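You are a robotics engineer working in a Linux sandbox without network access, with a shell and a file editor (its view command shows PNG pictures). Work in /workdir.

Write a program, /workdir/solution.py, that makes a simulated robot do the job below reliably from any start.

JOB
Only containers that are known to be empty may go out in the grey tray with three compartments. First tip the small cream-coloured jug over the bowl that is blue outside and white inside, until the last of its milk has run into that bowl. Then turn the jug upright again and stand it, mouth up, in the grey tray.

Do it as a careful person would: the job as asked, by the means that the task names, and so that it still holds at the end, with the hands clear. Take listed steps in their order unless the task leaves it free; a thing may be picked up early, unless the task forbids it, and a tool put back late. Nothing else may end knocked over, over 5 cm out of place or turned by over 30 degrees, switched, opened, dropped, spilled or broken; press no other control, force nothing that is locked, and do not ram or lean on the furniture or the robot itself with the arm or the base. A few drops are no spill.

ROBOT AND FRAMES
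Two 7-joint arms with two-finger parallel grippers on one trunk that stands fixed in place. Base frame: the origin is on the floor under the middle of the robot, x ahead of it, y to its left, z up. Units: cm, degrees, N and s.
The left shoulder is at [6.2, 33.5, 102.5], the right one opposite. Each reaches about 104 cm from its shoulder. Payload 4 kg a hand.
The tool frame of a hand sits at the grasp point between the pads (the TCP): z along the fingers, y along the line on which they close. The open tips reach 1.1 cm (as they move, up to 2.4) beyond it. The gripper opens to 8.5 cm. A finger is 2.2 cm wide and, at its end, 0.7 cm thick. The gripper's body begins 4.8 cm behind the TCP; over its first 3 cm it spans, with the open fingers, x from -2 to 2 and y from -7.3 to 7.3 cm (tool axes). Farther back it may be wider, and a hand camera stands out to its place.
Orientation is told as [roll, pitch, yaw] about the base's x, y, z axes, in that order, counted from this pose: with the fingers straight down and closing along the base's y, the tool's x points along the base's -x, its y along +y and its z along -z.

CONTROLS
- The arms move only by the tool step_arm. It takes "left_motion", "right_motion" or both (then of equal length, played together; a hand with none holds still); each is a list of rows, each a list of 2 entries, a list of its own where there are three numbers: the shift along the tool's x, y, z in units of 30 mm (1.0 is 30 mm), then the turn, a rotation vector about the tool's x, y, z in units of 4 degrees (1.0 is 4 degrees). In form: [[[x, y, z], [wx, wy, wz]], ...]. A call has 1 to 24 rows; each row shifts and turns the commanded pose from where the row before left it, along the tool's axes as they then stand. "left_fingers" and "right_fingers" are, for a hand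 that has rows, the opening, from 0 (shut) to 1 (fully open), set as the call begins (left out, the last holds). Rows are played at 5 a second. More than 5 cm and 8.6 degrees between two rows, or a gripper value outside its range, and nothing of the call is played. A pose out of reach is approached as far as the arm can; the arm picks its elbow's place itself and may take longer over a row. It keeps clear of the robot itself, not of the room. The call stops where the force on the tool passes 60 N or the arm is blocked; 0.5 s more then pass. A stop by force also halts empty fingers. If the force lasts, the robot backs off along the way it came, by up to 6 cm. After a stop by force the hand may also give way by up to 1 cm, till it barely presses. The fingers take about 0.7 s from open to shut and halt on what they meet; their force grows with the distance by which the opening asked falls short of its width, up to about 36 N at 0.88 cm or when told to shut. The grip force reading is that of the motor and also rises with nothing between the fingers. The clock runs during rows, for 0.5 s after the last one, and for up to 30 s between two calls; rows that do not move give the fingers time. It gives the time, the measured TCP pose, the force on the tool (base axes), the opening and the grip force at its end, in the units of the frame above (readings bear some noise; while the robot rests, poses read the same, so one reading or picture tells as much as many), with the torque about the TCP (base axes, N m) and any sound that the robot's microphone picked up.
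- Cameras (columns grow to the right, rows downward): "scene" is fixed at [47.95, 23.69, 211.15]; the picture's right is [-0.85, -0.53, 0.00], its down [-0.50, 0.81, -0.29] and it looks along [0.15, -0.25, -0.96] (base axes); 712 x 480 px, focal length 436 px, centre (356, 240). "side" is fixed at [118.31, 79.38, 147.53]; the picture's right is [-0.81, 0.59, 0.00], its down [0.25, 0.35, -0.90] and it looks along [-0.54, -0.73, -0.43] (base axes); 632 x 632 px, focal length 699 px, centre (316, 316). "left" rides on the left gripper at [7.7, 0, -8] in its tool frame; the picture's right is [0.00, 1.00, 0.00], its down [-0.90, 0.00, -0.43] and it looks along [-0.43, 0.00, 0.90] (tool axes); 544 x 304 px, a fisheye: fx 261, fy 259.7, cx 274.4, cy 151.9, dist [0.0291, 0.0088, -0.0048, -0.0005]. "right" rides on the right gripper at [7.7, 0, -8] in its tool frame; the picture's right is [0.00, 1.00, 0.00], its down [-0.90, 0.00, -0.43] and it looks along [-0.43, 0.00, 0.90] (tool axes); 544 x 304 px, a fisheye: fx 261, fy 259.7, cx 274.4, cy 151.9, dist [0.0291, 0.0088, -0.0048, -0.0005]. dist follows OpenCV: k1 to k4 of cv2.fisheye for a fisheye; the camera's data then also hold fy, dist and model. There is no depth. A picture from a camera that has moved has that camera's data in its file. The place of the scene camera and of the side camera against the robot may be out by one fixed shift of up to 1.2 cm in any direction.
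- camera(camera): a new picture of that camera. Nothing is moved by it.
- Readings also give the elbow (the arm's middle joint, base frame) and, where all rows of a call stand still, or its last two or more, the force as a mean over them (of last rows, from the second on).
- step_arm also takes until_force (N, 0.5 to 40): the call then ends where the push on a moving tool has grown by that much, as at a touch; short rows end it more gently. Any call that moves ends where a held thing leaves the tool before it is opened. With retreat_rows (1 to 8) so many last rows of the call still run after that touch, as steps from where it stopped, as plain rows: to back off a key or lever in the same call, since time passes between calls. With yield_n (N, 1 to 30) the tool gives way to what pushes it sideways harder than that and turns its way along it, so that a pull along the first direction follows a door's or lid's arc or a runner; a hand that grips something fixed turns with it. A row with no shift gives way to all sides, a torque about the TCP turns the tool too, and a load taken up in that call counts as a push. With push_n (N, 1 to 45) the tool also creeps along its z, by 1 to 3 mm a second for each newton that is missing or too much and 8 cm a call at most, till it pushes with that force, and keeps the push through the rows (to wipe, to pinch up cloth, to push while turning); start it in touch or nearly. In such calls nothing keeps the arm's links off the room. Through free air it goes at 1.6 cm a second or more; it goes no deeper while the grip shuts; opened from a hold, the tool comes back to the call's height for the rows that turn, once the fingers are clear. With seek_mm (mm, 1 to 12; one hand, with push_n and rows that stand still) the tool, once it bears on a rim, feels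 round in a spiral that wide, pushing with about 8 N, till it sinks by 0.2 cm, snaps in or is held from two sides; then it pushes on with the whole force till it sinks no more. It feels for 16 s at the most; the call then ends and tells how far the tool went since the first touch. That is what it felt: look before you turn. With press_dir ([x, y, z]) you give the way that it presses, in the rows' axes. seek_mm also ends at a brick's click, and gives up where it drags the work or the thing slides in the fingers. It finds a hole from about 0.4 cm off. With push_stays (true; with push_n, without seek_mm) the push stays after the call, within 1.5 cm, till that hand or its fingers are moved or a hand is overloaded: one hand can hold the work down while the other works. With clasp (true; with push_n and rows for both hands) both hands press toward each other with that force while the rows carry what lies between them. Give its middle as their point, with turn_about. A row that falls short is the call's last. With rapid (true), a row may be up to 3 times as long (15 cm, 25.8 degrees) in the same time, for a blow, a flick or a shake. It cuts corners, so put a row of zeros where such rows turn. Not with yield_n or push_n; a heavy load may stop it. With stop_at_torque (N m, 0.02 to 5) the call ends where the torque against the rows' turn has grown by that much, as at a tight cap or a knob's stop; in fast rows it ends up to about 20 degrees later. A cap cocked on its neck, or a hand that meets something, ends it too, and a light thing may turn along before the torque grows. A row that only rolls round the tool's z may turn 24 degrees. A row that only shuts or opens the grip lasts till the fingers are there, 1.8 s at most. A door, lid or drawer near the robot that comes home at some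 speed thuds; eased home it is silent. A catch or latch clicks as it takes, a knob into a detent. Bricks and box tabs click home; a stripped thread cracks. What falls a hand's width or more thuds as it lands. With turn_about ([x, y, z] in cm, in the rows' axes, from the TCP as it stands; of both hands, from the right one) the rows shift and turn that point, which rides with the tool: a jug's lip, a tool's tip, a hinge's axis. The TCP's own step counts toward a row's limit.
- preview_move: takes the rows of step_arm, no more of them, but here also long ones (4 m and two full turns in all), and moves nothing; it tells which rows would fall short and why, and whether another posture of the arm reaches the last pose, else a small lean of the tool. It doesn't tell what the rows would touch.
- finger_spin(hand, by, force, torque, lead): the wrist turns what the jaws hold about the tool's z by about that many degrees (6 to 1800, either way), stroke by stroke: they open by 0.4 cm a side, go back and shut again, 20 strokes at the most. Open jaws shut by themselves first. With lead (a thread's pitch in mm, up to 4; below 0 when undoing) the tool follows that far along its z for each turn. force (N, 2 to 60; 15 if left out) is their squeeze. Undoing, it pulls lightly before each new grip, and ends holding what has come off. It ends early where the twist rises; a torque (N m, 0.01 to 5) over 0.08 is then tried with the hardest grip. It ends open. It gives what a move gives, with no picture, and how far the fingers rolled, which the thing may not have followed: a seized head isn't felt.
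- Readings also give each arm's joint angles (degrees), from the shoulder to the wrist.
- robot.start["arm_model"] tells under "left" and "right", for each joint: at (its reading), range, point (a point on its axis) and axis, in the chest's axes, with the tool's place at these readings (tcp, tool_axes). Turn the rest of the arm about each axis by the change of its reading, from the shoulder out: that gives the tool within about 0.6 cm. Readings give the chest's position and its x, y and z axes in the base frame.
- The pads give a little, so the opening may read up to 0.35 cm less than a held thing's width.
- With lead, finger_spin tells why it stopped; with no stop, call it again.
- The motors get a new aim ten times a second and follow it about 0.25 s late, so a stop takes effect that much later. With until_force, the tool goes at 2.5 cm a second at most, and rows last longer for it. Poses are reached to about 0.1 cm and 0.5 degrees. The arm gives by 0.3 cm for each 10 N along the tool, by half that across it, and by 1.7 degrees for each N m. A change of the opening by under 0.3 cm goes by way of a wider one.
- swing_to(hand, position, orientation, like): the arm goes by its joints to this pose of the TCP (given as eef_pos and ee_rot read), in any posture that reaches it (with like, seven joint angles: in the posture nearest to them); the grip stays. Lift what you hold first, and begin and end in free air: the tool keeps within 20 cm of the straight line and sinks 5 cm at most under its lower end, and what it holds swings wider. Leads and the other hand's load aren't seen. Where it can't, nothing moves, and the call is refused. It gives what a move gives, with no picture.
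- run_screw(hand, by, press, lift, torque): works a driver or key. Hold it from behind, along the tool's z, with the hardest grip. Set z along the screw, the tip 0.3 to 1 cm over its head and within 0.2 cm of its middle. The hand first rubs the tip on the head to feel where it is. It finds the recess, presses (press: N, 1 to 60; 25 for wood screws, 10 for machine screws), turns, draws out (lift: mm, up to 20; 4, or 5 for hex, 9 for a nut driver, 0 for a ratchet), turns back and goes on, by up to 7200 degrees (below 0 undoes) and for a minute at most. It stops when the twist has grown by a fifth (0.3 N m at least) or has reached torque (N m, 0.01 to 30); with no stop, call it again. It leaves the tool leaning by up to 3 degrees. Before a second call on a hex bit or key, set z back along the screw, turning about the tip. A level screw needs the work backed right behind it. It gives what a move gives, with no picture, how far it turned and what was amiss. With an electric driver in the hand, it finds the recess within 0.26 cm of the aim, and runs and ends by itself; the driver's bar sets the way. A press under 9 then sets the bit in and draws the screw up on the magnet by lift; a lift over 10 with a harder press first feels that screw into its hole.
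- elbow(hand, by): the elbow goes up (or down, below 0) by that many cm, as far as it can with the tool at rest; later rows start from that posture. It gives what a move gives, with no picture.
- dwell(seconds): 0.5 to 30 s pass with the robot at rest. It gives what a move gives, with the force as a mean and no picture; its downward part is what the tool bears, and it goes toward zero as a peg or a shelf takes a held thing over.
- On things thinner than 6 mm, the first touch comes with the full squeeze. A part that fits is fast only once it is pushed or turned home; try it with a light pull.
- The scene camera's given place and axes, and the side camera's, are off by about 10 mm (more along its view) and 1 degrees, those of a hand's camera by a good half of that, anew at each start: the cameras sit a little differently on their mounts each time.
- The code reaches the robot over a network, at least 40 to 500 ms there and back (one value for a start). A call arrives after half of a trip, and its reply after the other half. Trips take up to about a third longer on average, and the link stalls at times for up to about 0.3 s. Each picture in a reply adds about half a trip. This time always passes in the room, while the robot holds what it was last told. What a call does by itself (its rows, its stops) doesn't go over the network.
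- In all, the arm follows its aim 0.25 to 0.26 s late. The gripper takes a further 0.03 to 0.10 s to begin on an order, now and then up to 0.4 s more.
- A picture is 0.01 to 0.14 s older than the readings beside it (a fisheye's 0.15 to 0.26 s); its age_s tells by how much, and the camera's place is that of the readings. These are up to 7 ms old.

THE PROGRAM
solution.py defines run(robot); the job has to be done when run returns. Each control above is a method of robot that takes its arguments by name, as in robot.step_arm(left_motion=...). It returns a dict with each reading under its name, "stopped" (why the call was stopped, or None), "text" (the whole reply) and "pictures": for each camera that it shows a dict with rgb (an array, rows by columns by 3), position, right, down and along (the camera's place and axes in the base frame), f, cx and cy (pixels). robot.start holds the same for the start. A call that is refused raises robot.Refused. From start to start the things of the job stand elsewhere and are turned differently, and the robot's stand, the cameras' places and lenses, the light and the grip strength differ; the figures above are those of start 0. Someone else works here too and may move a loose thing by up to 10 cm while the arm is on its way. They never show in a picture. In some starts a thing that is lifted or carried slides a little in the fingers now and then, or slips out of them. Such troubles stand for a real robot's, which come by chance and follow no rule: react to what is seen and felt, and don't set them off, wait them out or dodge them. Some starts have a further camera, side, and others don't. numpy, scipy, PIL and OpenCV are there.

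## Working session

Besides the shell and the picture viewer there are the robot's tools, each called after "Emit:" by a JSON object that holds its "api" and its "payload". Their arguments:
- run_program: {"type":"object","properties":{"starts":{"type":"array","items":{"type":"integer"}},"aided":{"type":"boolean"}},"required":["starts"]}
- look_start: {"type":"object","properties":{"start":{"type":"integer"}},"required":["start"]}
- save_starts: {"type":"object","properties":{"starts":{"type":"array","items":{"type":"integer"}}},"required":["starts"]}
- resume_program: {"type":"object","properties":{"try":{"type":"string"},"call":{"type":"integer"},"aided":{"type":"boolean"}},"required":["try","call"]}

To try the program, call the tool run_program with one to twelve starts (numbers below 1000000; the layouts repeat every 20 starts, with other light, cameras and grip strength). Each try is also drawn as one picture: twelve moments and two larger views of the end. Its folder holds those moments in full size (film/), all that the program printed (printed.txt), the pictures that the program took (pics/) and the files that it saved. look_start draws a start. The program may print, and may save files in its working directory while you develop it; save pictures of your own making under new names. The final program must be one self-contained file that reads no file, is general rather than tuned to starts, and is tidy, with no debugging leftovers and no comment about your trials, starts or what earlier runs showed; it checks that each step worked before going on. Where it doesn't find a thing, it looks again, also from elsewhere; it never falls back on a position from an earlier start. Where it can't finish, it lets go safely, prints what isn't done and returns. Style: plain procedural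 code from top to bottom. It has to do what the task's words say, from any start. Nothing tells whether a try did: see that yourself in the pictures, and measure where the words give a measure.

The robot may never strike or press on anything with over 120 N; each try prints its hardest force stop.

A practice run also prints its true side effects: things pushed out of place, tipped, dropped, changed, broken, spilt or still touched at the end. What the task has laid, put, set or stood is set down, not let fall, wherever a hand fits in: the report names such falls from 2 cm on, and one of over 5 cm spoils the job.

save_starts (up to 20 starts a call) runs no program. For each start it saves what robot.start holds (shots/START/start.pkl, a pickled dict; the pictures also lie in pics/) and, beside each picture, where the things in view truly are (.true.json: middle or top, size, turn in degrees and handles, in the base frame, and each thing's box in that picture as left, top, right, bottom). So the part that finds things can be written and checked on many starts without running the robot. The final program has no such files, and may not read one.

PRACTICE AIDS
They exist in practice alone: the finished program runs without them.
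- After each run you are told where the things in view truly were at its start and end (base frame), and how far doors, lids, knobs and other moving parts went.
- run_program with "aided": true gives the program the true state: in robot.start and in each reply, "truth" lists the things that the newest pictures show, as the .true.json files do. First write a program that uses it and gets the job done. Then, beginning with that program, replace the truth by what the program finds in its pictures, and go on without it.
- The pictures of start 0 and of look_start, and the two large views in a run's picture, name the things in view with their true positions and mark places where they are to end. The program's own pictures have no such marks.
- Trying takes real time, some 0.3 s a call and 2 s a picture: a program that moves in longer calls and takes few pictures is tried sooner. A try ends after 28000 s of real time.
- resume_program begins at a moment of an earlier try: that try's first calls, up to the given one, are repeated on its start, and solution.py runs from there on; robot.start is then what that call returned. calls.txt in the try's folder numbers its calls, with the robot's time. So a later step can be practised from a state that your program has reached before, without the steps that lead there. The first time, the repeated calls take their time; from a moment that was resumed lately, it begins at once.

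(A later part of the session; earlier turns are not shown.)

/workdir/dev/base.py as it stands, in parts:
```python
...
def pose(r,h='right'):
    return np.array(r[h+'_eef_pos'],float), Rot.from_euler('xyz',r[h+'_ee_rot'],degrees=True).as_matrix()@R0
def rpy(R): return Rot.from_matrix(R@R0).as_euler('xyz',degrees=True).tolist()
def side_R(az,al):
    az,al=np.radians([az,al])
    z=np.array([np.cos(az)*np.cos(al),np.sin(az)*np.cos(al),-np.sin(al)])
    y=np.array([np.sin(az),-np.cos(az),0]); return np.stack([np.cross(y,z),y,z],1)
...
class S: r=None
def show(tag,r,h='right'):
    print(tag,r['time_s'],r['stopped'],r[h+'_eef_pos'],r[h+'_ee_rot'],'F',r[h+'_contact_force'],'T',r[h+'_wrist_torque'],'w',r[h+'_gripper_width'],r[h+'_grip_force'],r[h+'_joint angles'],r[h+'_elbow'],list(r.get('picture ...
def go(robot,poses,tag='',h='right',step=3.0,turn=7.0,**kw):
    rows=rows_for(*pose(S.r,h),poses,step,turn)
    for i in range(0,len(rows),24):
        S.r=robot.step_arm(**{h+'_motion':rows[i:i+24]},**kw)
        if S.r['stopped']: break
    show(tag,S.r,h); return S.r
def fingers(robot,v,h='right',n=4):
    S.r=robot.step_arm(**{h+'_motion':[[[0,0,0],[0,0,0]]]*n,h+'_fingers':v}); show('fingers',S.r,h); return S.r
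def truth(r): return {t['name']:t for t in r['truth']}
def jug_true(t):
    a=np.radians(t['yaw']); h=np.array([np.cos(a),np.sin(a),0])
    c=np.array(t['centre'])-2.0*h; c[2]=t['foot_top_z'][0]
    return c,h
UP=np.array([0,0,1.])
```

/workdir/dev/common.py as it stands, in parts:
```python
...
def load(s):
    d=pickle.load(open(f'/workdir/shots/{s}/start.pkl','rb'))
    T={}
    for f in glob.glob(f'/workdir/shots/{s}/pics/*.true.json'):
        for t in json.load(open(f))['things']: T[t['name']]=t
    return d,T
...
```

```bash
cd /workdir/runs/002_start9; ls . pics film | head -120 | tr '\n' ' '; grep -v "^\[{" printed.txt | grep -v "^left_\|^chest\|^right_" | cut -c1-420 | head -60
```

```text
.: calls.txt film film.png pics printed.txt solution.py  film: 00_0s.png 01_8s.png 02_16s.png 03_21s.png 04_28s.png 05_34s.png 06_46s.png 07_52s.png 08_61s.png 09_66s.png 10_72s.png 11_72s.png  pics: 000_left.json 000_left.png 000_right.json 000_right.png 000_scene.json 000_scene.png 000_side.json 000_side.png 004_right.json 004_right.png 006_right.json 006_right.png 008_right.json 008_right.png 009_side.json 009_side.png 012_right.json 012_right.png 019_right.json 019_right.png 020_side.json 020_side.png 024_right.json 024_right.png 025_side.json 025_side.png 028_right.json 028_right.png 029_side.json 029_side.png 033_right.json 033_right.png 034_side.json 034_side.png 037_right.json 037_right.png 038_side.json 038_side.png 042_right.json 042_right.png 043_side.json 043_side.png 046_right.json 046_right.png 047_side.json 047_side.png 051_right.json 051_right.png 052_side.json 052_side.png 056_right.json 056_right.png 057_side.json 057_side.png 060_right.json 060_right.png 061_side.json 061_side.png 064_right.json 064_right.png 066_right.json 066_right.png 073_right.json 073_right.png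 {'milk jug': {'name': 'milk jug', 'centre': [74.0, -11.5, 96.0], 'size': [11.5, 7.5, 10.0], 'yaw': 87.0, 'tilt': 0, 'foot_top_z': [91.0, 101.0], 'handles': [[74.3, -6.2, 97.4]]}, 'clean cereal bowl': {'name': 'clean cereal bowl', 'centre': [78.6, -39.1, 94.4], 'size': [15.0, 14.8, 6.8], 'yaw': 84.0, 'tilt': 0, 'foot_top_z': [91.0, 97.8]}, 'cutlery tray': {'name': 'cutlery tray', 'centre': [80.0, 25.0, 93.2], 'size': 
{'stopped': None, 'text': 'right hand would fall short: row 1 (row 1: joint 6, 7 at its end (1 is at the shoulder); short by 21.4 cm and 120.0 degrees; another posture of the arm reaches the last pose)', 'right hand would fall short': 'row 1 (row 1: joint 6, 7 at its end (1 is at the shoulder); short by 21.4 cm and 120.0 degrees; another posture of the arm reaches the last pose)', 'truth': [{'name': 'milk jug', 'cent
swing 8.4 None [61.93, -12.89, 113.32] [-0.1, 45.3, 176.9] F [-0.9, -0.1, -1.0] T [0.0, 0.01, -0.01] w 8.54 0.0 [-99.6, -32.9, -96.1, 90.5, -34.7, 41.1, 2.6] [8.41, -9.41, 137.57] []
time_s: 8.4
pre 10.5 None [65.35, -13.22, 100.39] [0.4, 69.7, 177.4] F [1.0, -0.5, -0.2] T [0.02, -0.03, 0.0] w 8.54 0.1 [-117.5, -37.8, -136.1, 118.7, -30.5, -30.1, -7.3] [16.75, -8.91, 135.6] []
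time_s: 10.5
right joints allow a turn about the tool's z of: [190.0, -360.0]
in 13.2 None [73.83, -13.3, 97.27] [0.7, 69.7, 177.6] F [0.0, -0.4, 0.0] T [0.02, 0.02, -0.04] w 8.54 0.0 [-129.0, -46.2, -141.2, 106.0, -25.1, -27.4, -11.7] [24.08, -8.15, 131.32] []
fingers 15.7 None [73.8, -13.29, 97.3] [-0.4, 70.3, 176.6] F [-0.7, -0.4, -1.2] T [0.0, 0.01, -0.05] w 7.01 22.9 [-129.1, -46.4, -141.4, 106.3, -25.0, -28.6, -12.2] [24.34, -8.19, 130.94] []
lift 17.6 None [74.1, -13.39, 105.06] [0.2, 69.7, 177.0] F [-0.2, 0.1, -2.1] T [-0.03, -0.01, -0.04] w 6.72 22.6 [-124.5, -39.5, -133.6, 102.1, -25.3, -16.1, -8.1] [20.12, -9.93, 134.52] []
dwell 19.1 None [74.1, -13.42, 105.04] [0.2, 69.7, 177.1] F [0.6, -0.2, -3.1] T [-0.02, -0.02, -0.01] w 6.72 23.0 [-124.6, -39.5, -133.6, 102.1, -25.3, -16.1, -8.1] [20.3, -9.63, 134.5] []
over 21.4 None [78.79, -33.9, 106.84] [0.5, 70.1, 177.4] F [1.0, -0.2, -1.6] T [-0.01, 0.04, 0.02] w 6.72 22.1 [-158.2, -33.7, -144.4, 102.8, 26.8, -26.5, -40.2] [27.32, -22.74, 137.16] []
tilt 30 24.2 None [79.03, -32.74, 108.41] [-59.2, 54.4, 123.4] F [0.1, -0.8, -2.9] T [-0.03, 0.0, 0.02] w 6.72 22.5 [-162.5, -34.2, -142.3, 102.3, 44.5, -39.7, -82.8] [28.5, -24.14, 137.29] []
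['time_s: 24.2', "right joints allow a turn about the tool's z of: [100.0, -360.0]"]
   dwell 25.8 None [79.03, -32.72, 108.38] [-59.1, 54.5, 123.5] F [-0.7, 0.7, -2.1] T [-0.04, -0.03, 0.0] w 6.72 22.7 [-162.5, -34.2, -142.3, 102.3, 44.4, -39.7, -82.8] [28.5, -24.14, 137.29] []
tilt 50 28.0 None [78.9, -32.32, 108.18] [-74.1, 37.0, 112.4] F [-0.1, -0.3, -2.3] T [-0.07, 0.0, -0.05] w 6.72 22.6 [-161.5, -39.3, -135.1, 103.9, 42.9, -55.0, -103.6] [30.92, -23.15, 134.99] []
['time_s: 28.0', "right joints allow a turn about the tool's z of: [80.0, -360.0]"]
   dwell 29.6 None [78.9, -32.3, 108.19] [-74.1, 37.1, 112.4] F [-0.6, -0.4, -3.0] T [-0.06, -0.01, -0.01] w 6.72 22.5 [-161.5, -39.2, -135.1, 103.9, 42.9, -55.0, -103.5] [30.92, -23.15, 134.99] []
tilt 60 31.2 None [78.99, -32.55, 108.13] [-78.8, 28.2, 109.8] F [-0.1, 0.0, -1.7] T [-0.04, -0.01, 0.01] w 6.72 22.2 [-163.0, -41.4, -134.7, 104.2, 41.0, -61.1, -111.5] [32.34, -23.57, 133.89] []
['time_s: 31.2', "right joints allow a turn about the tool's z of: [70.0, -360.0]"]
   dwell 32.8 None [78.99, -32.55, 108.11] [-78.7, 28.3, 109.8] F [-0.3, 0.2, -3.2] T [-0.1, -0.02, 0.02] w 6.72 22.7 [-162.9, -41.4, -134.7, 104.2, 41.0, -61.1, -111.4] [32.34, -23.57, 133.89] []
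tilt 70 34.4 None [78.85, -32.84, 108.1] [-82.9, 18.8, 108.0] F [0.1, 0.8, -3.4] T [-0.09, 0.01, -0.02] w 6.72 23.0 [-163.3, -44.3, -132.6, 105.0, 37.9, -68.2, -120.5] [34.03, -22.83, 132.49] []
['time_s: 34.4', "right joints allow a turn about the tool's z of: [60.0, -360.0]"]
   dwell 36.0 None [78.85, -32.84, 108.11] [-82.9, 18.9, 108.0] F [-0.7, 0.1, -1.9] T [-0.08, 0.02, -0.01] w 6.72 21.9 [-163.3, -44.3, -132.7, 105.0, 37.9, -68.1, -120.5] [34.03, -22.83, 132.49] []
tilt 80 37.7 None [78.84, -33.33, 107.89] [-86.5, 9.2, 107.5] F [-0.6, -0.6, -2.4] T [-0.08, 0.0, 0.0] w 6.72 22.1 [-165.1, -46.9, -133.0, 105.3, 35.1, -74.3, -128.7] [35.61, -23.42, 130.59] []
['time_s: 37.7', "right joints allow a turn about the tool's z of: [50.0, -360.0]"]
   dwell 39.2 None [78.83, -33.34, 107.92] [-86.5, 9.2, 107.4] F [-0.1, -0.4, -2.8] T [-0.08, -0.02, 0.0] w 6.72 22.2 [-165.1, -46.9, -133.0, 105.3, 35.2, -74.3, -128.6] [35.61, -23.42, 130.59] []
tilt 90 40.9 None [78.87, -33.81, 107.44] [-90.1, 0.2, 107.0] F [-0.7, -0.1, -2.1] T [-0.07, 0.01, 0.0] w 6.72 21.9 [-166.1, -50.0, -133.4, 105.8, 30.8, -79.7, -136.0] [37.17, -23.51, 129.2] []
['time_s: 40.9', "right joints allow a turn about the tool's z of: [50.0, -360.0]"]
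   dwell 42.5 None [78.87, -33.77, 107.45] [-90.0, 0.2, 107.0] F [-0.4, -0.2, -3.0] T [-0.06, 0.01, 0.01] w 6.72 22.3 [-166.1, -49.9, -133.3, 105.7, 30.8, -79.6, -136.0] [37.17, -23.51, 129.2] []
tilt 100 44.1 None [78.92, -34.72, 108.06] [-93.3, -9.6, 107.2] F [-0.6, -0.3, -2.3] T [-0.05, 0.01, 0.02] w 6.72 22.5 [-169.3, -50.1, -137.2, 105.6, 29.0, -82.1, -142.7] [37.71, -25.34, 129.25] []
['time_s: 44.1', "right joints allow a turn about the tool's z of: [40.0, -360.0]"]
   dwell 45.6 None [78.93, -34.71, 108.1] [-93.3, -9.6, 107.2] F [0.2, 0.7, -2.9] T [-0.09, -0.04, 0.01] w 6.72 22.3 [-169.2, -50.0, -137.1, 105.6, 29.0, -82.0, -142.7] [37.34, -25.28, 129.42] []
tilt 110 47.5 None [78.85, -35.41, 108.62] [-97.2, -18.4, 108.2] F [0.3, 0.3, -2.6] T [-0.02, -0.01, -0.01] w 6.72 22.0 [-169.8, -51.8, -137.5, 105.8, 25.1, -85.9, -150.6] [38.33, -25.89, 128.02] []
['time_s: 47.5', "right joints allow a turn about the tool's z of: [30.0, -360.0]"]
   dwell 49.0 None [78.85, -35.38, 108.61] [-97.4, -18.7, 108.3] F [0.1, 0.3, -2.4] T [-0.09, 0.0, -0.01] w 6.72 22.4 [-169.9, -51.9, -137.8, 105.8, 24.8, -86.0, -150.8] [38.16, -25.48, 128.07] []
tilt 120 50.7 None [78.76, -36.19, 108.8] [-101.3, -28.4, 109.8] F [-0.1, 0.1, -1.7] T [-0.06, 0.0, 0.01] w 6.72 22.6 [-172.3, -52.2, -141.9, 106.1, 22.1, -87.8, -157.0] [39.22, -26.77, 127.95] []
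['time_s: 50.7', "right joints allow a turn about the tool's z of: [20.0, -360.0]"]
   dwell 52.3 None [78.76, -36.17, 108.78] [-101.3, -28.4, 109.8] F [0.4, -0.4, -1.9] T [-0.05, -0.05, 0.04] w 6.72 22.7 [-172.3, -52.3, -141.9, 106.1, 22.1, -87.8, -157.0] [39.22, -26.77, 127.95] []
tilt 130 54.0 None [78.74, -37.29, 108.91] [-106.0, -37.2, 112.3] F [0.4, 0.1, -1.6] T [-0.03, 0.02, 0.0] w 6.72 22.9 [-174.7, -52.8, -145.8, 106.2, 19.3, -89.6, -162.9] [39.67, -28.27, 127.84] []
['time_s: 54.0', "right joints allow a turn about the tool's z of: [10.0, -360.0]"]
   dwell 55.6 None [78.74, -37.27, 108.93] [-106.0, -37.2, 112.3] F [0.6, 0.8, -2.7] T [-0.07, -0.01, 0.0] w 6.72 22.0 [-174.7, -52.8, -145.8, 106.2, 19.3, -89.5, -162.9] [39.47, -28.22, 127.52] []
back 60.6 None [78.73, -33.87, 106.72] [0.0, 70.1, 177.2] F [0.6, -0.2, -2.1] T [-0.02, 0.0, 0.02] w 6.74 21.4 [-136.8, -61.6, -91.9, 102.3, 46.8, -53.7, -95.4] [32.46, -6.44, 121.99] []
tray 64.5 None [80.04, 9.19, 106.4] [0.3, 69.8, -149.5] F [-0.3, 0.5, -2.9] T [-0.01, 0.02, -0.01] w 6.68 20.9 [-120.1, -65.3, -100.7, 75.1, 52.5, -44.5, -106.7] [23.87, 0.71, 119.44] []
down 66.1 None [80.04, 9.73, 99.44] [-0.1, 70.1, -150.3] F [-0.4, 0.1, -2.4] T [-0.03, 0.0, -0.03] w 6.68 20.6 [-119.3, -72.5, -101.5, 78.1, 40.7, -44.6, -100.2] [24.61, 2.62, 114.44] []
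touch 67.8 stopped in row 6 (right hand): the force on the tool changed by as much as was asked; the commanded pose now lies on the row's line, as far along as the tool got [80.13, 9.53, 98.98] [-0.2, 70.3, -150.4] F [0.0, 0.2, -0.1] T [-0.02, -0.08, -0.01] w 6.68 20.4 [-119.5, -73.0, -101.7, 78.5, 39.6, -44.9, -99.4] [24.69, 2.91, 114.45] []
time_s: 67.8
right joints allow a turn about the tool's z of: [160.0, -360.0]
stopped in row 6 (right hand): the force on the tool changed by as much as was asked; the commanded pose now lies on the row's line, as far along as the tool got
fingers 69.5 None [80.0, 9.56, 98.97] [0.0, 70.3, -150.2] F [0.4, 0.5, -0.5] T [-0.01, -0.02, 0.03] w 8.5 0.1 [-119.3, -73.0, -101.6, 78.6, 39.6, -44.9, -99.3] [24.51, 2.9, 114.27] []
out 71.5 None [70.46, 4.13, 112.81] [0.1, 69.9, -150.1] F [-0.5, 1.5, -1.9] T [-0.12, 0.0, -0.03] w 8.5 0.0 [-108.3, -54.7, -92.1, 94.2, 57.6, -51.5, -101.1] [15.74, 0.31, 126.39] []
```

View /workdir/runs/002_start9/film.png

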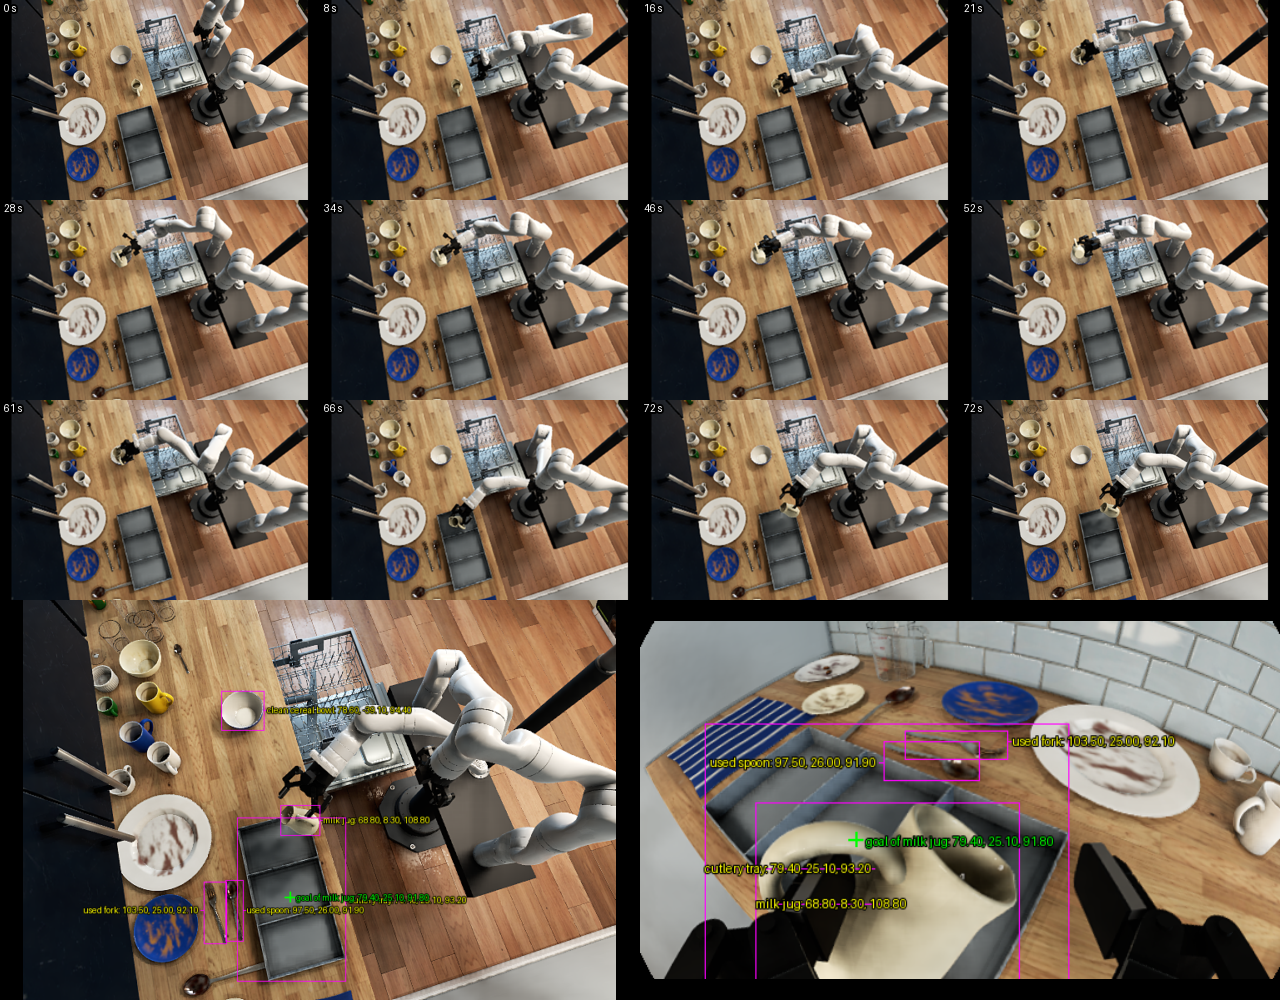

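```bash
cd /workdir; cat > dev/mont.py <<'E'
import sys
from PIL import Image, ImageDraw
# mont.py out cols scale file[:l,t,r,b] ...
out,cols,sc=sys.argv[1],int(sys.argv[2]),float(sys.argv[3]); ims=[]
for f in sys.argv[4:]:
    n,_,c=f.partition(':'); im=Image.open(n).convert('RGB')
    if c: im=im.crop(tuple(map(int,c.split(','))))
    im=im.resize((int(im.width*sc),int(im.height*sc)),Image.BICUBIC); ImageDraw.Draw(im).text((3,3),'/'.join(n.split('/')[-3::2]),fill='red'); ims.append(im)
w=max(i.width for i in ims);h=max(i.height for i in ims)
W=Image.new('RGB',(w*cols,h*((len(ims)+cols-1)//cols)))
for k,i in enumerate(ims): W.paste(i,(k%cols*w,k//cols*h))
W.save(out)
E
cd runs/002_start9/pics; python3 ../../../dev/mont.py /tmp/a.png 3 1 004_right.png 006_right.png 008_right.png 012_right.png 028_right.png 037_right.png 042_right.png 046_right.png 051_right.png 060_right.png 064_right.png 066_right.png;  python3 ../../../dev/mont.py /tmp/b.png 3 1.3 009_side.png:100,150,480,480 034_side.png:100,150,480,480 043_side.png:100,150,480,480 047_side.png:100,150,480,480 052_side.png:100,150,480,480 061_side.png:100,150,480,480
```

```text
(no output)
```

View /tmp/a.png

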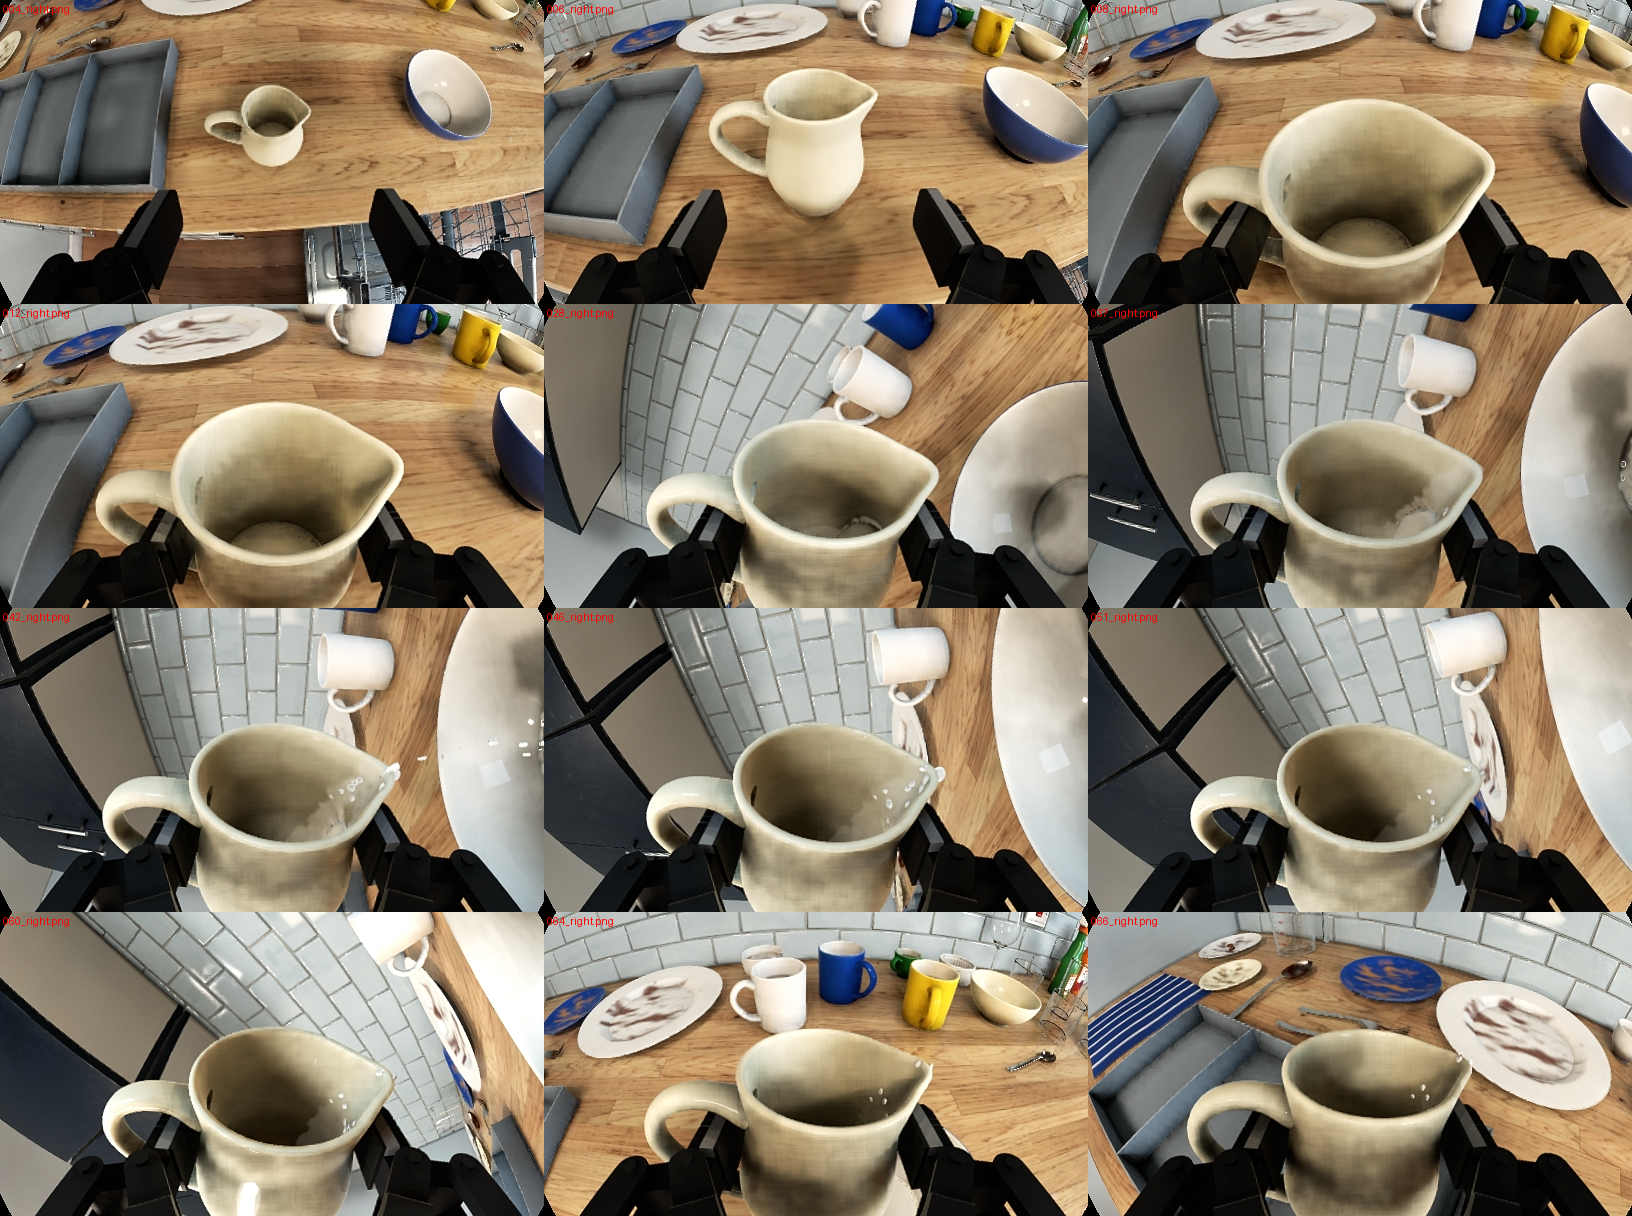

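View /tmp/b.png

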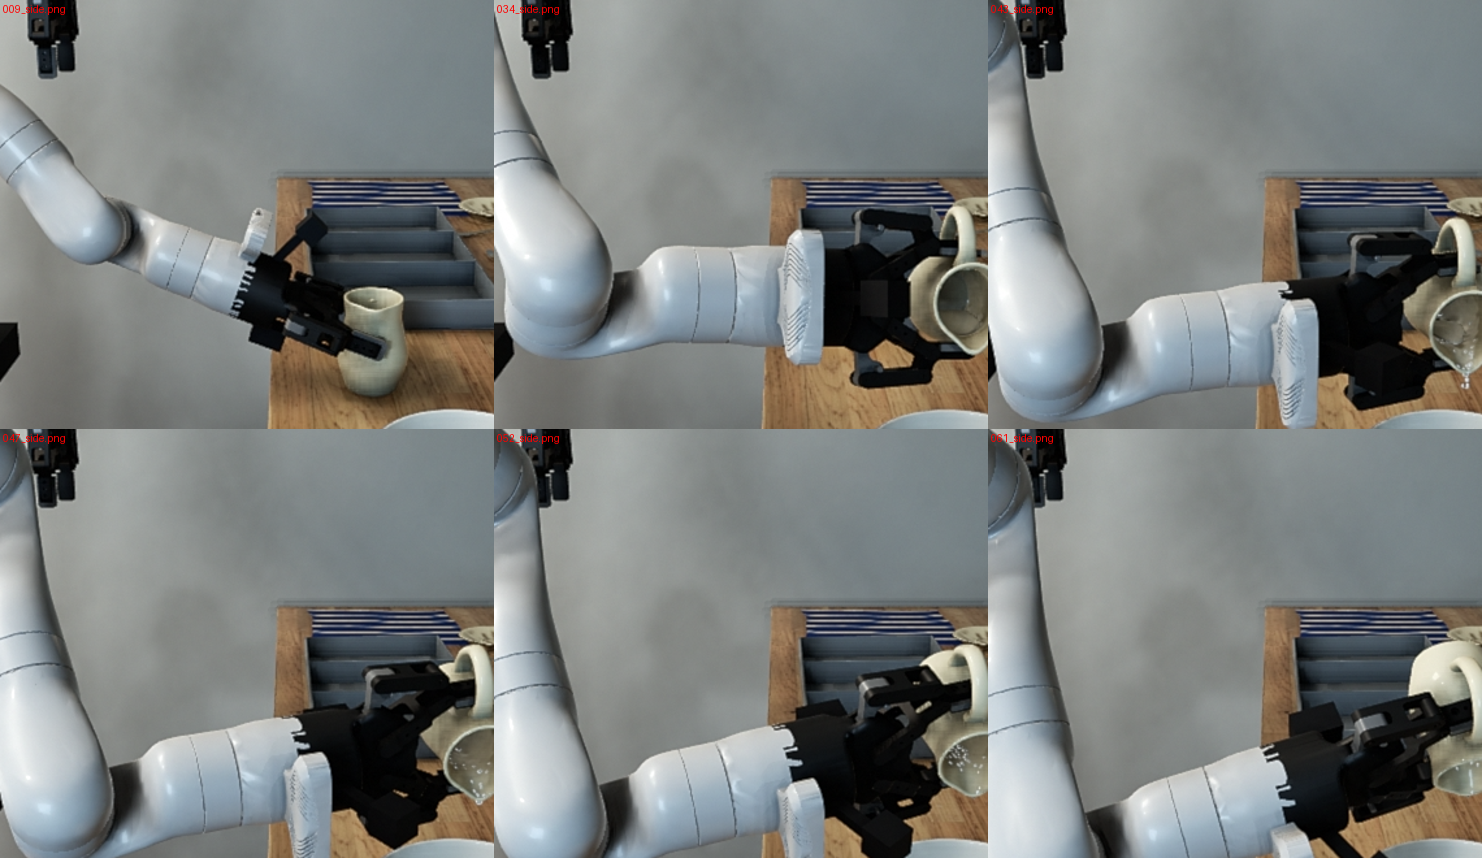

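```bash
cd /workdir/runs/002_start9; python3 - <<'E'
import ast
for l in open('printed.txt'):
    if l.startswith('[{'):
        for t in ast.literal_eval(l):
            if t['name']=='milk jug': print(t)
        last=l
for t in ast.literal_eval(last): print(t)
E
tail -15 calls.txt | cut -c1-200; python3 ../../dev/mont.py /tmp/a.png 2 2 film/09_66s.png:200,200,450,400 film/10_72s.png:200,200,450,400 pics/009_side.png:200,260,450,460 pics/020_side.png:300,220,550,420; python3 -c "
from PIL import Image; print(Image.open('film/09_66s.png').size)"
```

```text
{'name': 'milk jug', 'centre': [79.2, -30.1, 107.6], 'size': [11.5, 7.5, 10.0], 'yaw': 89.0, 'tilt': 34, 'foot_top_z': [99.9, 115.3], 'handles': [[79.4, -26.5, 111.7]]}
{'name': 'milk jug', 'centre': [79.1, -29.6, 108.4], 'size': [11.5, 7.5, 10.0], 'yaw': 90.0, 'tilt': 54, 'foot_top_z': [100.6, 116.2], 'handles': [[79.2, -27.6, 113.5]]}
{'name': 'milk jug', 'centre': [79.1, -29.9, 108.8], 'size': [11.5, 7.5, 10.0], 'yaw': 91.0, 'tilt': 64, 'foot_top_z': [101.3, 116.3], 'handles': [[79.2, -28.8, 114.1]]}
{'name': 'milk jug', 'centre': [79.0, -30.4, 109.2], 'size': [11.5, 7.5, 10.0], 'yaw': 93.0, 'tilt': 74, 'foot_top_z': [102.2, 116.1], 'handles': [[79.0, -30.2, 114.7]]}
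{'name': 'milk jug', 'centre': [78.9, -31.1, 109.4], 'size': [11.5, 7.5, 10.0], 'yaw': 102.0, 'tilt': 84, 'foot_top_z': [103.1, 115.7], 'handles': [[78.9, -31.9, 114.9]]}
{'name': 'milk jug', 'centre': [79.0, -31.8, 109.3], 'size': [11.5, 7.5, 10.0], 'yaw': -118.0, 'tilt': 93, 'foot_top_z': [103.1, 115.5], 'handles': [[78.9, -33.5, 114.6]]}
{'name': 'milk jug', 'centre': [79.0, -33.1, 110.3], 'size': [11.5, 7.5, 10.0], 'yaw': -99.0, 'tilt': 104, 'foot_top_z': [103.3, 117.3], 'handles': [[78.9, -35.7, 115.1]]}
{'name': 'milk jug', 'centre': [78.9, -34.2, 111.1], 'size': [11.5, 7.5, 10.0], 'yaw': -98.0, 'tilt': 113, 'foot_top_z': [103.5, 118.6], 'handles': [[78.7, -37.6, 115.4]]}
{'name': 'milk jug', 'centre': [78.8, -35.4, 111.4], 'size': [11.5, 7.5, 10.0], 'yaw': -96.0, 'tilt': 124, 'foot_top_z': [103.5, 119.3], 'handles': [[78.6, -39.6, 115.0]]}
{'name': 'milk jug', 'centre': [78.8, -37.0, 111.6], 'size': [11.5, 7.5, 10.0], 'yaw': -95.0, 'tilt': 133, 'foot_top_z': [103.6, 119.6], 'handles': [[78.5, -41.6, 114.5]]}
{'name': 'milk jug', 'centre': [78.8, -37.0, 111.6], 'size': [11.5, 7.5, 10.0], 'yaw': -95.0, 'tilt': 133, 'foot_top_z': [103.6, 119.6], 'handles': [[78.5, -41.6, 114.5]]}
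{'name': 'clean cereal bowl', 'centre': [78.6, -39.1, 94.4], 'size': [15.0, 14.8, 6.8], 'yaw': 84.0, 'tilt': 0, 'foot_top_z': [91.0, 97.8]}
{'name': 'cutlery tray', 'centre': [80.0, 25.0, 93.2], 'size': [47.0, 23.6, 4.0], 'yaw': -90.0, 'tilt': 1, 'foot_top_z': [91.0, 95.3]}
{'name': 'used mug', 'centre': [108.0, -28.0, 95.7], 'size': [11.6, 7.8, 9.5], 'yaw': 110.0, 'tilt': 0, 'foot_top_z': [91.0, 100.5], 'handles': [[106.2, -23.0, 96.5]]}
{'name': 'used mug', 'centre': [107.0, -53.0, 95.7], 'size': [11.6, 7.8, 9.5], 'yaw': 160.0, 'tilt': 0, 'foot_top_z': [91.0, 100.5], 'handles': [[102.0, -51.2, 96.5]]}
{'name': 'used mug', 'centre': [115.0, -41.0, 95.7], 'size': [11.6, 7.8, 9.5], 'yaw': -140.0, 'tilt': 0, 'foot_top_z': [91.0, 100.5], 'handles': [[110.9, -44.5, 96.5]]}
{'name': 'used teaspoon', 'centre': [96.5, -71.0, 91.7], 'size': [14.0, 2.9, 1.4], 'yaw': -82.0, 'tilt': 0, 'foot_top_z': [91.0, 92.4], 'handles': [[96.2, -69.1, 91.7]]}
48 52.3 s camera
49 52.5 s camera
50 54.0 s step_arm
51 55.6 s dwell
52 55.7 s camera
53 55.8 s camera
54 60.6 s step_arm
55 60.7 s camera
56 64.5 s step_arm
57 64.6 s camera
58 66.1 s step_arm
59 67.8 s step_arm
60 69.5 s step_arm
61 71.5 s step_arm
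62 71.6 s camera
(640, 400)
```

View /tmp/a.png

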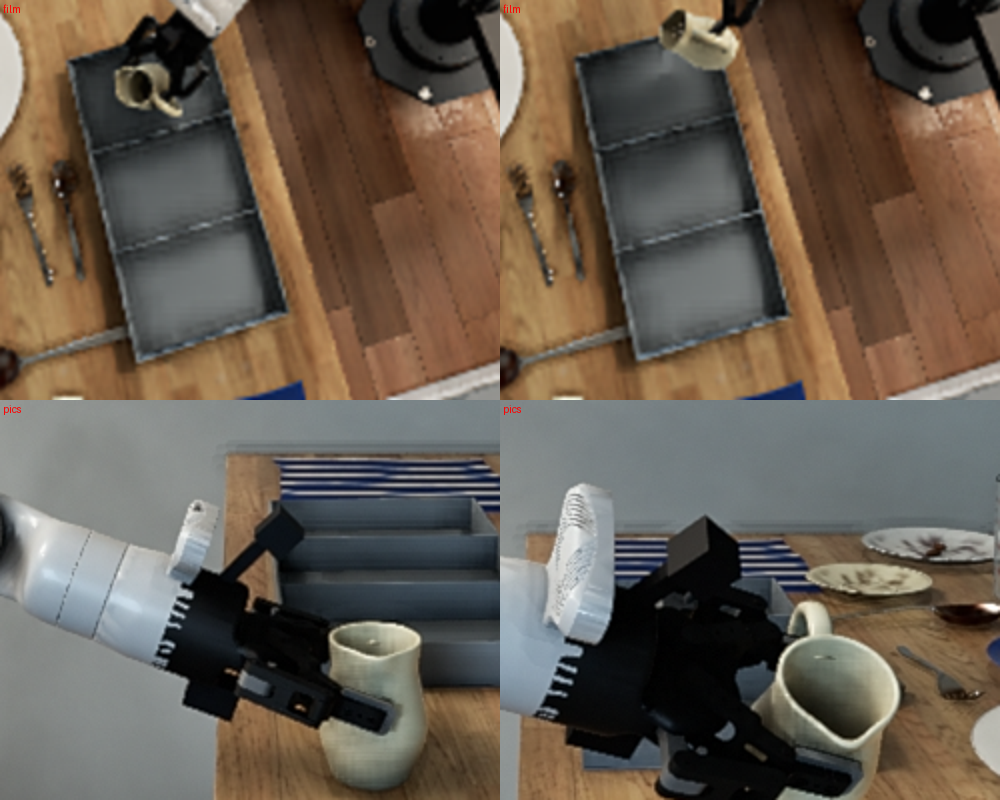

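```bash
cd /workdir/runs/002_start9/pics; python3 ../../../dev/mont.py /tmp/a.png 3 2.2 012_right.png:170,90,420,290 033_right.png:170,90,420,290 037_right.png:170,90,420,290 046_right.png:170,90,420,290 056_right.png:170,90,420,290 064_right.png:170,90,420,290
```

```text
(no output)
```

View /tmp/a.png

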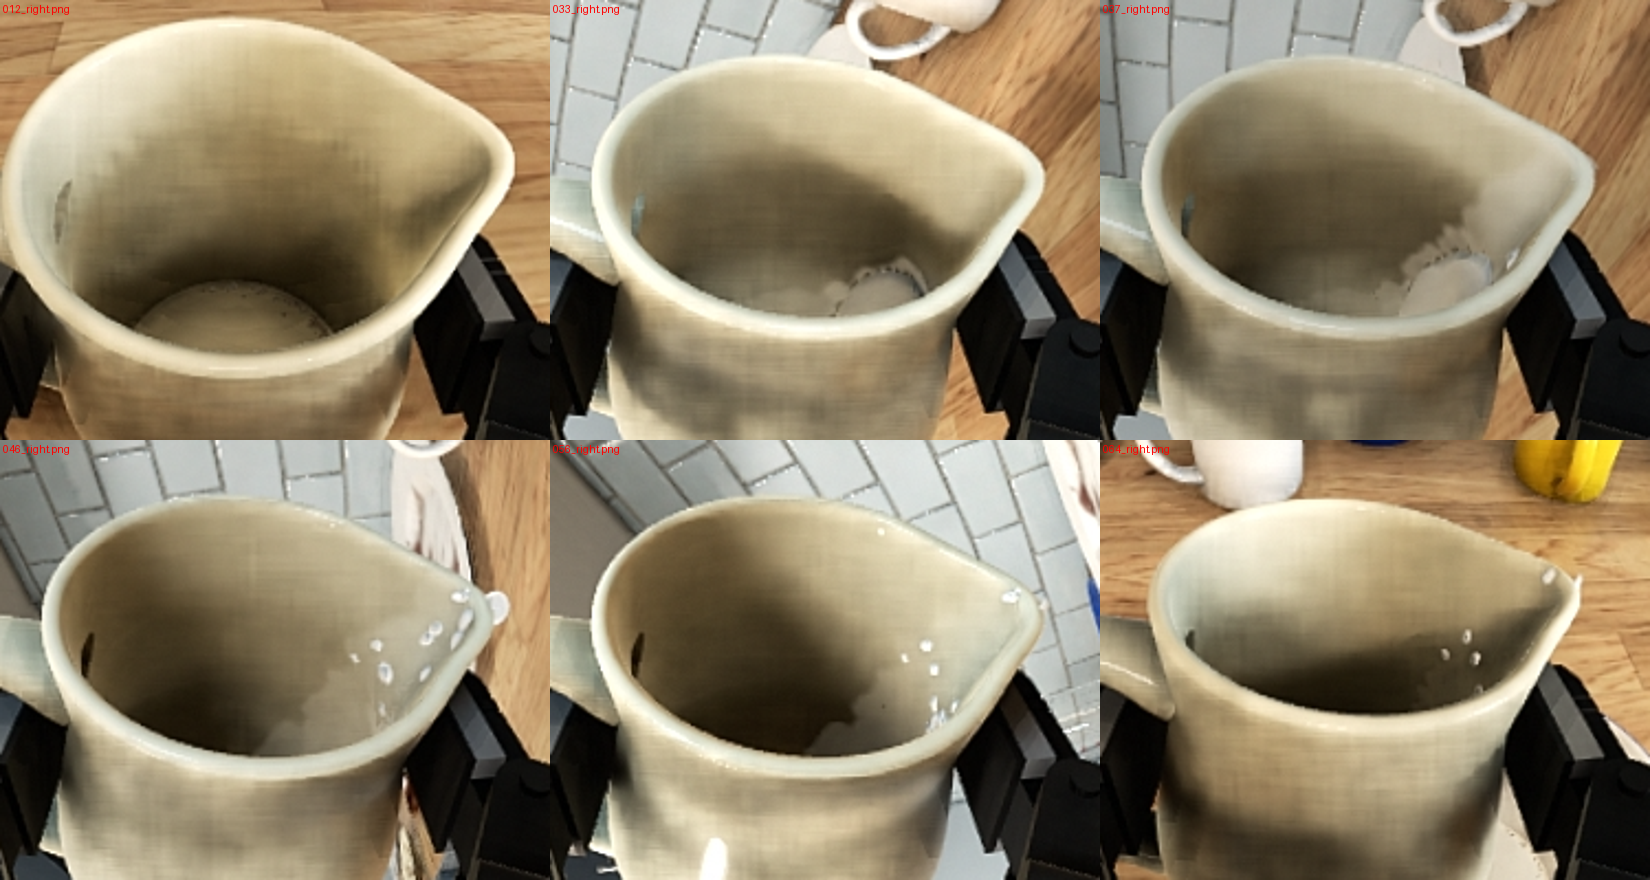

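```bash
cd /workdir; cat >> dev/base.py <<'E'
def jug_pose(t):
    """full pose from truth: foot origin, rotation"""
    c=np.array(t['centre']); hd=np.array(t['handles'][0])-c
    from scipy.optimize import least_squares
    best=None
    for rv in Rot.random(12,random_state=1).as_rotvec():
        def f(v):
            R=Rot.from_rotvec(v).as_matrix(); x=R[:,0]
            dy=(np.arctan2(x[1],x[0])-np.radians(t['yaw'])+np.pi)%(2*np.pi)-np.pi
            ext=np.abs(R[2])@np.array(t['size'])
            return np.r_[(R@[5.35,0,1.4]-hd)/0.07,(np.degrees(np.arccos(np.clip(R[2,2],-1,1)))-t['tilt'])/0.4,np.degrees(dy)*np.hypot(x[0],x[1])/0.4,(ext-(t['foot_top_z'][1]-t['foot_top_z'][0]))/0.1]
        s=least_squares(f,rv)
        if best is None or s.cost<best.cost: best=s
    R=Rot.from_rotvec(best.x).as_matrix(); return c-R@[2,0,5],R
LOG=[]
def log(tag,r=None):
    r=r or S.r
    LOG.append((tag,r['time_s'],pose(r),truth(r).get('milk jug'),r['right_gripper_width'],r['right_grip_force'],r['right_joint angles'],r['right_contact_force'],r['right_wrist_torque']))
    pickle.dump(LOG,open('log.pkl','wb'))
E
cat > dev/inhand.py <<'E'
import sys; sys.path.insert(0,'/workdir/dev')
from base import *
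for d in sys.argv[1:]:
    print(d); ref=None
    for tag,t,(p,R),j,w,g,q,F,Tq in pickle.load(open(d+'/log.pkl','rb')):
        if j is None: print(tag,'unseen'); continue
        o,J=jug_pose(j); rel=J.T@(p-o); Q=R.T@J
        if ref is None: ref=Q
        print('%-9s %5.1f tcp in jug %s  rot(tool xyz) %s tilt %3d w %.2f g %.0f q %s'%(tag,t,np.round(rel,1),np.round(Rot.from_matrix(Q@ref.T).as_rotvec(degrees=True)),j['tilt'],w,g,np.round(q).astype(int)))
E
cat dev/base.py > solution.py; cat >> solution.py <<'E'
def wrap(a): return (a+180)%360-180
def run(robot):
    S.r=robot.start; T=truth(S.r)
    p,R=pose(S.r,'left'); go(robot,[(np.array([34,42,126.]),R)],'left',h='left',step=4.5)
    AL=20; H=8.2
    c,h=jug_true(T['milk jug']); b=np.array(T['clean cereal bowl']['centre']); b[2]=97.8
    sh=np.array([6.2,-33.5,102.5]); az0=np.degrees(np.arctan2(*(c-sh)[1::-1]))
    az=min([wrap(T['milk jug']['yaw']+k*60) for k in(1,-1)],key=lambda a:abs(wrap(a-az0)))
    a=np.array([np.cos(np.radians(az)),np.sin(np.radians(az)),0])
    R=side_R(az,AL); g=c+UP*H
    S.r=robot.swing_to(hand='right',position=[58,-20,128],orientation=rpy(side_R(0,35)),like=[10,10,0,100,0,10,0]); show('swing',S.r)
    robot.camera(camera='right')
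    go(robot,[(g-12*a+12*UP,side_R(az,30))],'view')
    r=robot.camera(camera='right'); T=truth(r); c,h=jug_true(T['milk jug']); g=c+UP*H
    r=go(robot,[(g-7*R[:,2],R)],'pre')
    robot.camera(camera='right')
    go(robot,[(g,R)],'in',step=1.0); log('in')
    robot.camera(camera='right')
    fingers(robot,0.0,n=6); log('shut')
    robot.camera(camera='right')
    go(robot,[(g+UP*8,R)],'lift',step=1.5); log('lift')
    robot.camera(camera='right')
    lip=c-3.7*h+10*UP; lip_t=R.T@(lip-g)
    azb=np.degrees(np.arctan2(*(b-sh)[1::-1])); RB=side_R(azb,AL)
    d=RB[:,1]*np.sign(lip_t[1])
    def at(th,z):
        Q=Rot.from_rotvec(np.cross(UP,d)*np.radians(th)).as_matrix()@RB
        return b+UP*z-d*1.0-Q@lip_t,Q
    go(robot,[at(0,12.5)],'over'); log('over')
    r=robot.camera(camera='right')
    for th,z in [(30,12),(60,9),(80,7),(100,6),(125,6)]:
        r=go(robot,[at(th,z)],'tilt %d'%th,step=1.5,turn=3); log('tilt%d'%th)
    S.r=robot.dwell(seconds=3); log('dwell')
    r=robot.camera(camera='right');r=robot.camera(camera='side')
    go(robot,[at(90,6),at(60,9)],'back',turn=4); log('back60')
    go(robot,[at(30,12),at(0,12.5)],'back',turn=4); log('back')
    robot.camera(camera='right')
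    t=np.array(T['cutlery tray']['centre'])+[0,-15.6,0]; t[2]=91.5+H
    Q=side_R(np.degrees(np.arctan2(*(t-sh)[1::-1])),AL)
    go(robot,[(t+UP*9,Q)],'tray'); log('tray')
    robot.camera(camera='right')
    go(robot,[(t+UP*2,Q)],'down'); log('down')
    r=go(robot,[(t-UP*1.5,Q)],'touch',step=0.25,until_force=3); log('touch')
    fingers(robot,1.0); log('open')
    p,Q=pose(S.r)
    go(robot,[(p-Q[:,2]*9,Q),(p-Q[:,2]*12+UP*10,side_R(30,40))],'out',step=1.5); log('out')
    robot.camera(camera='right')
E
```

```text
(no output)
```

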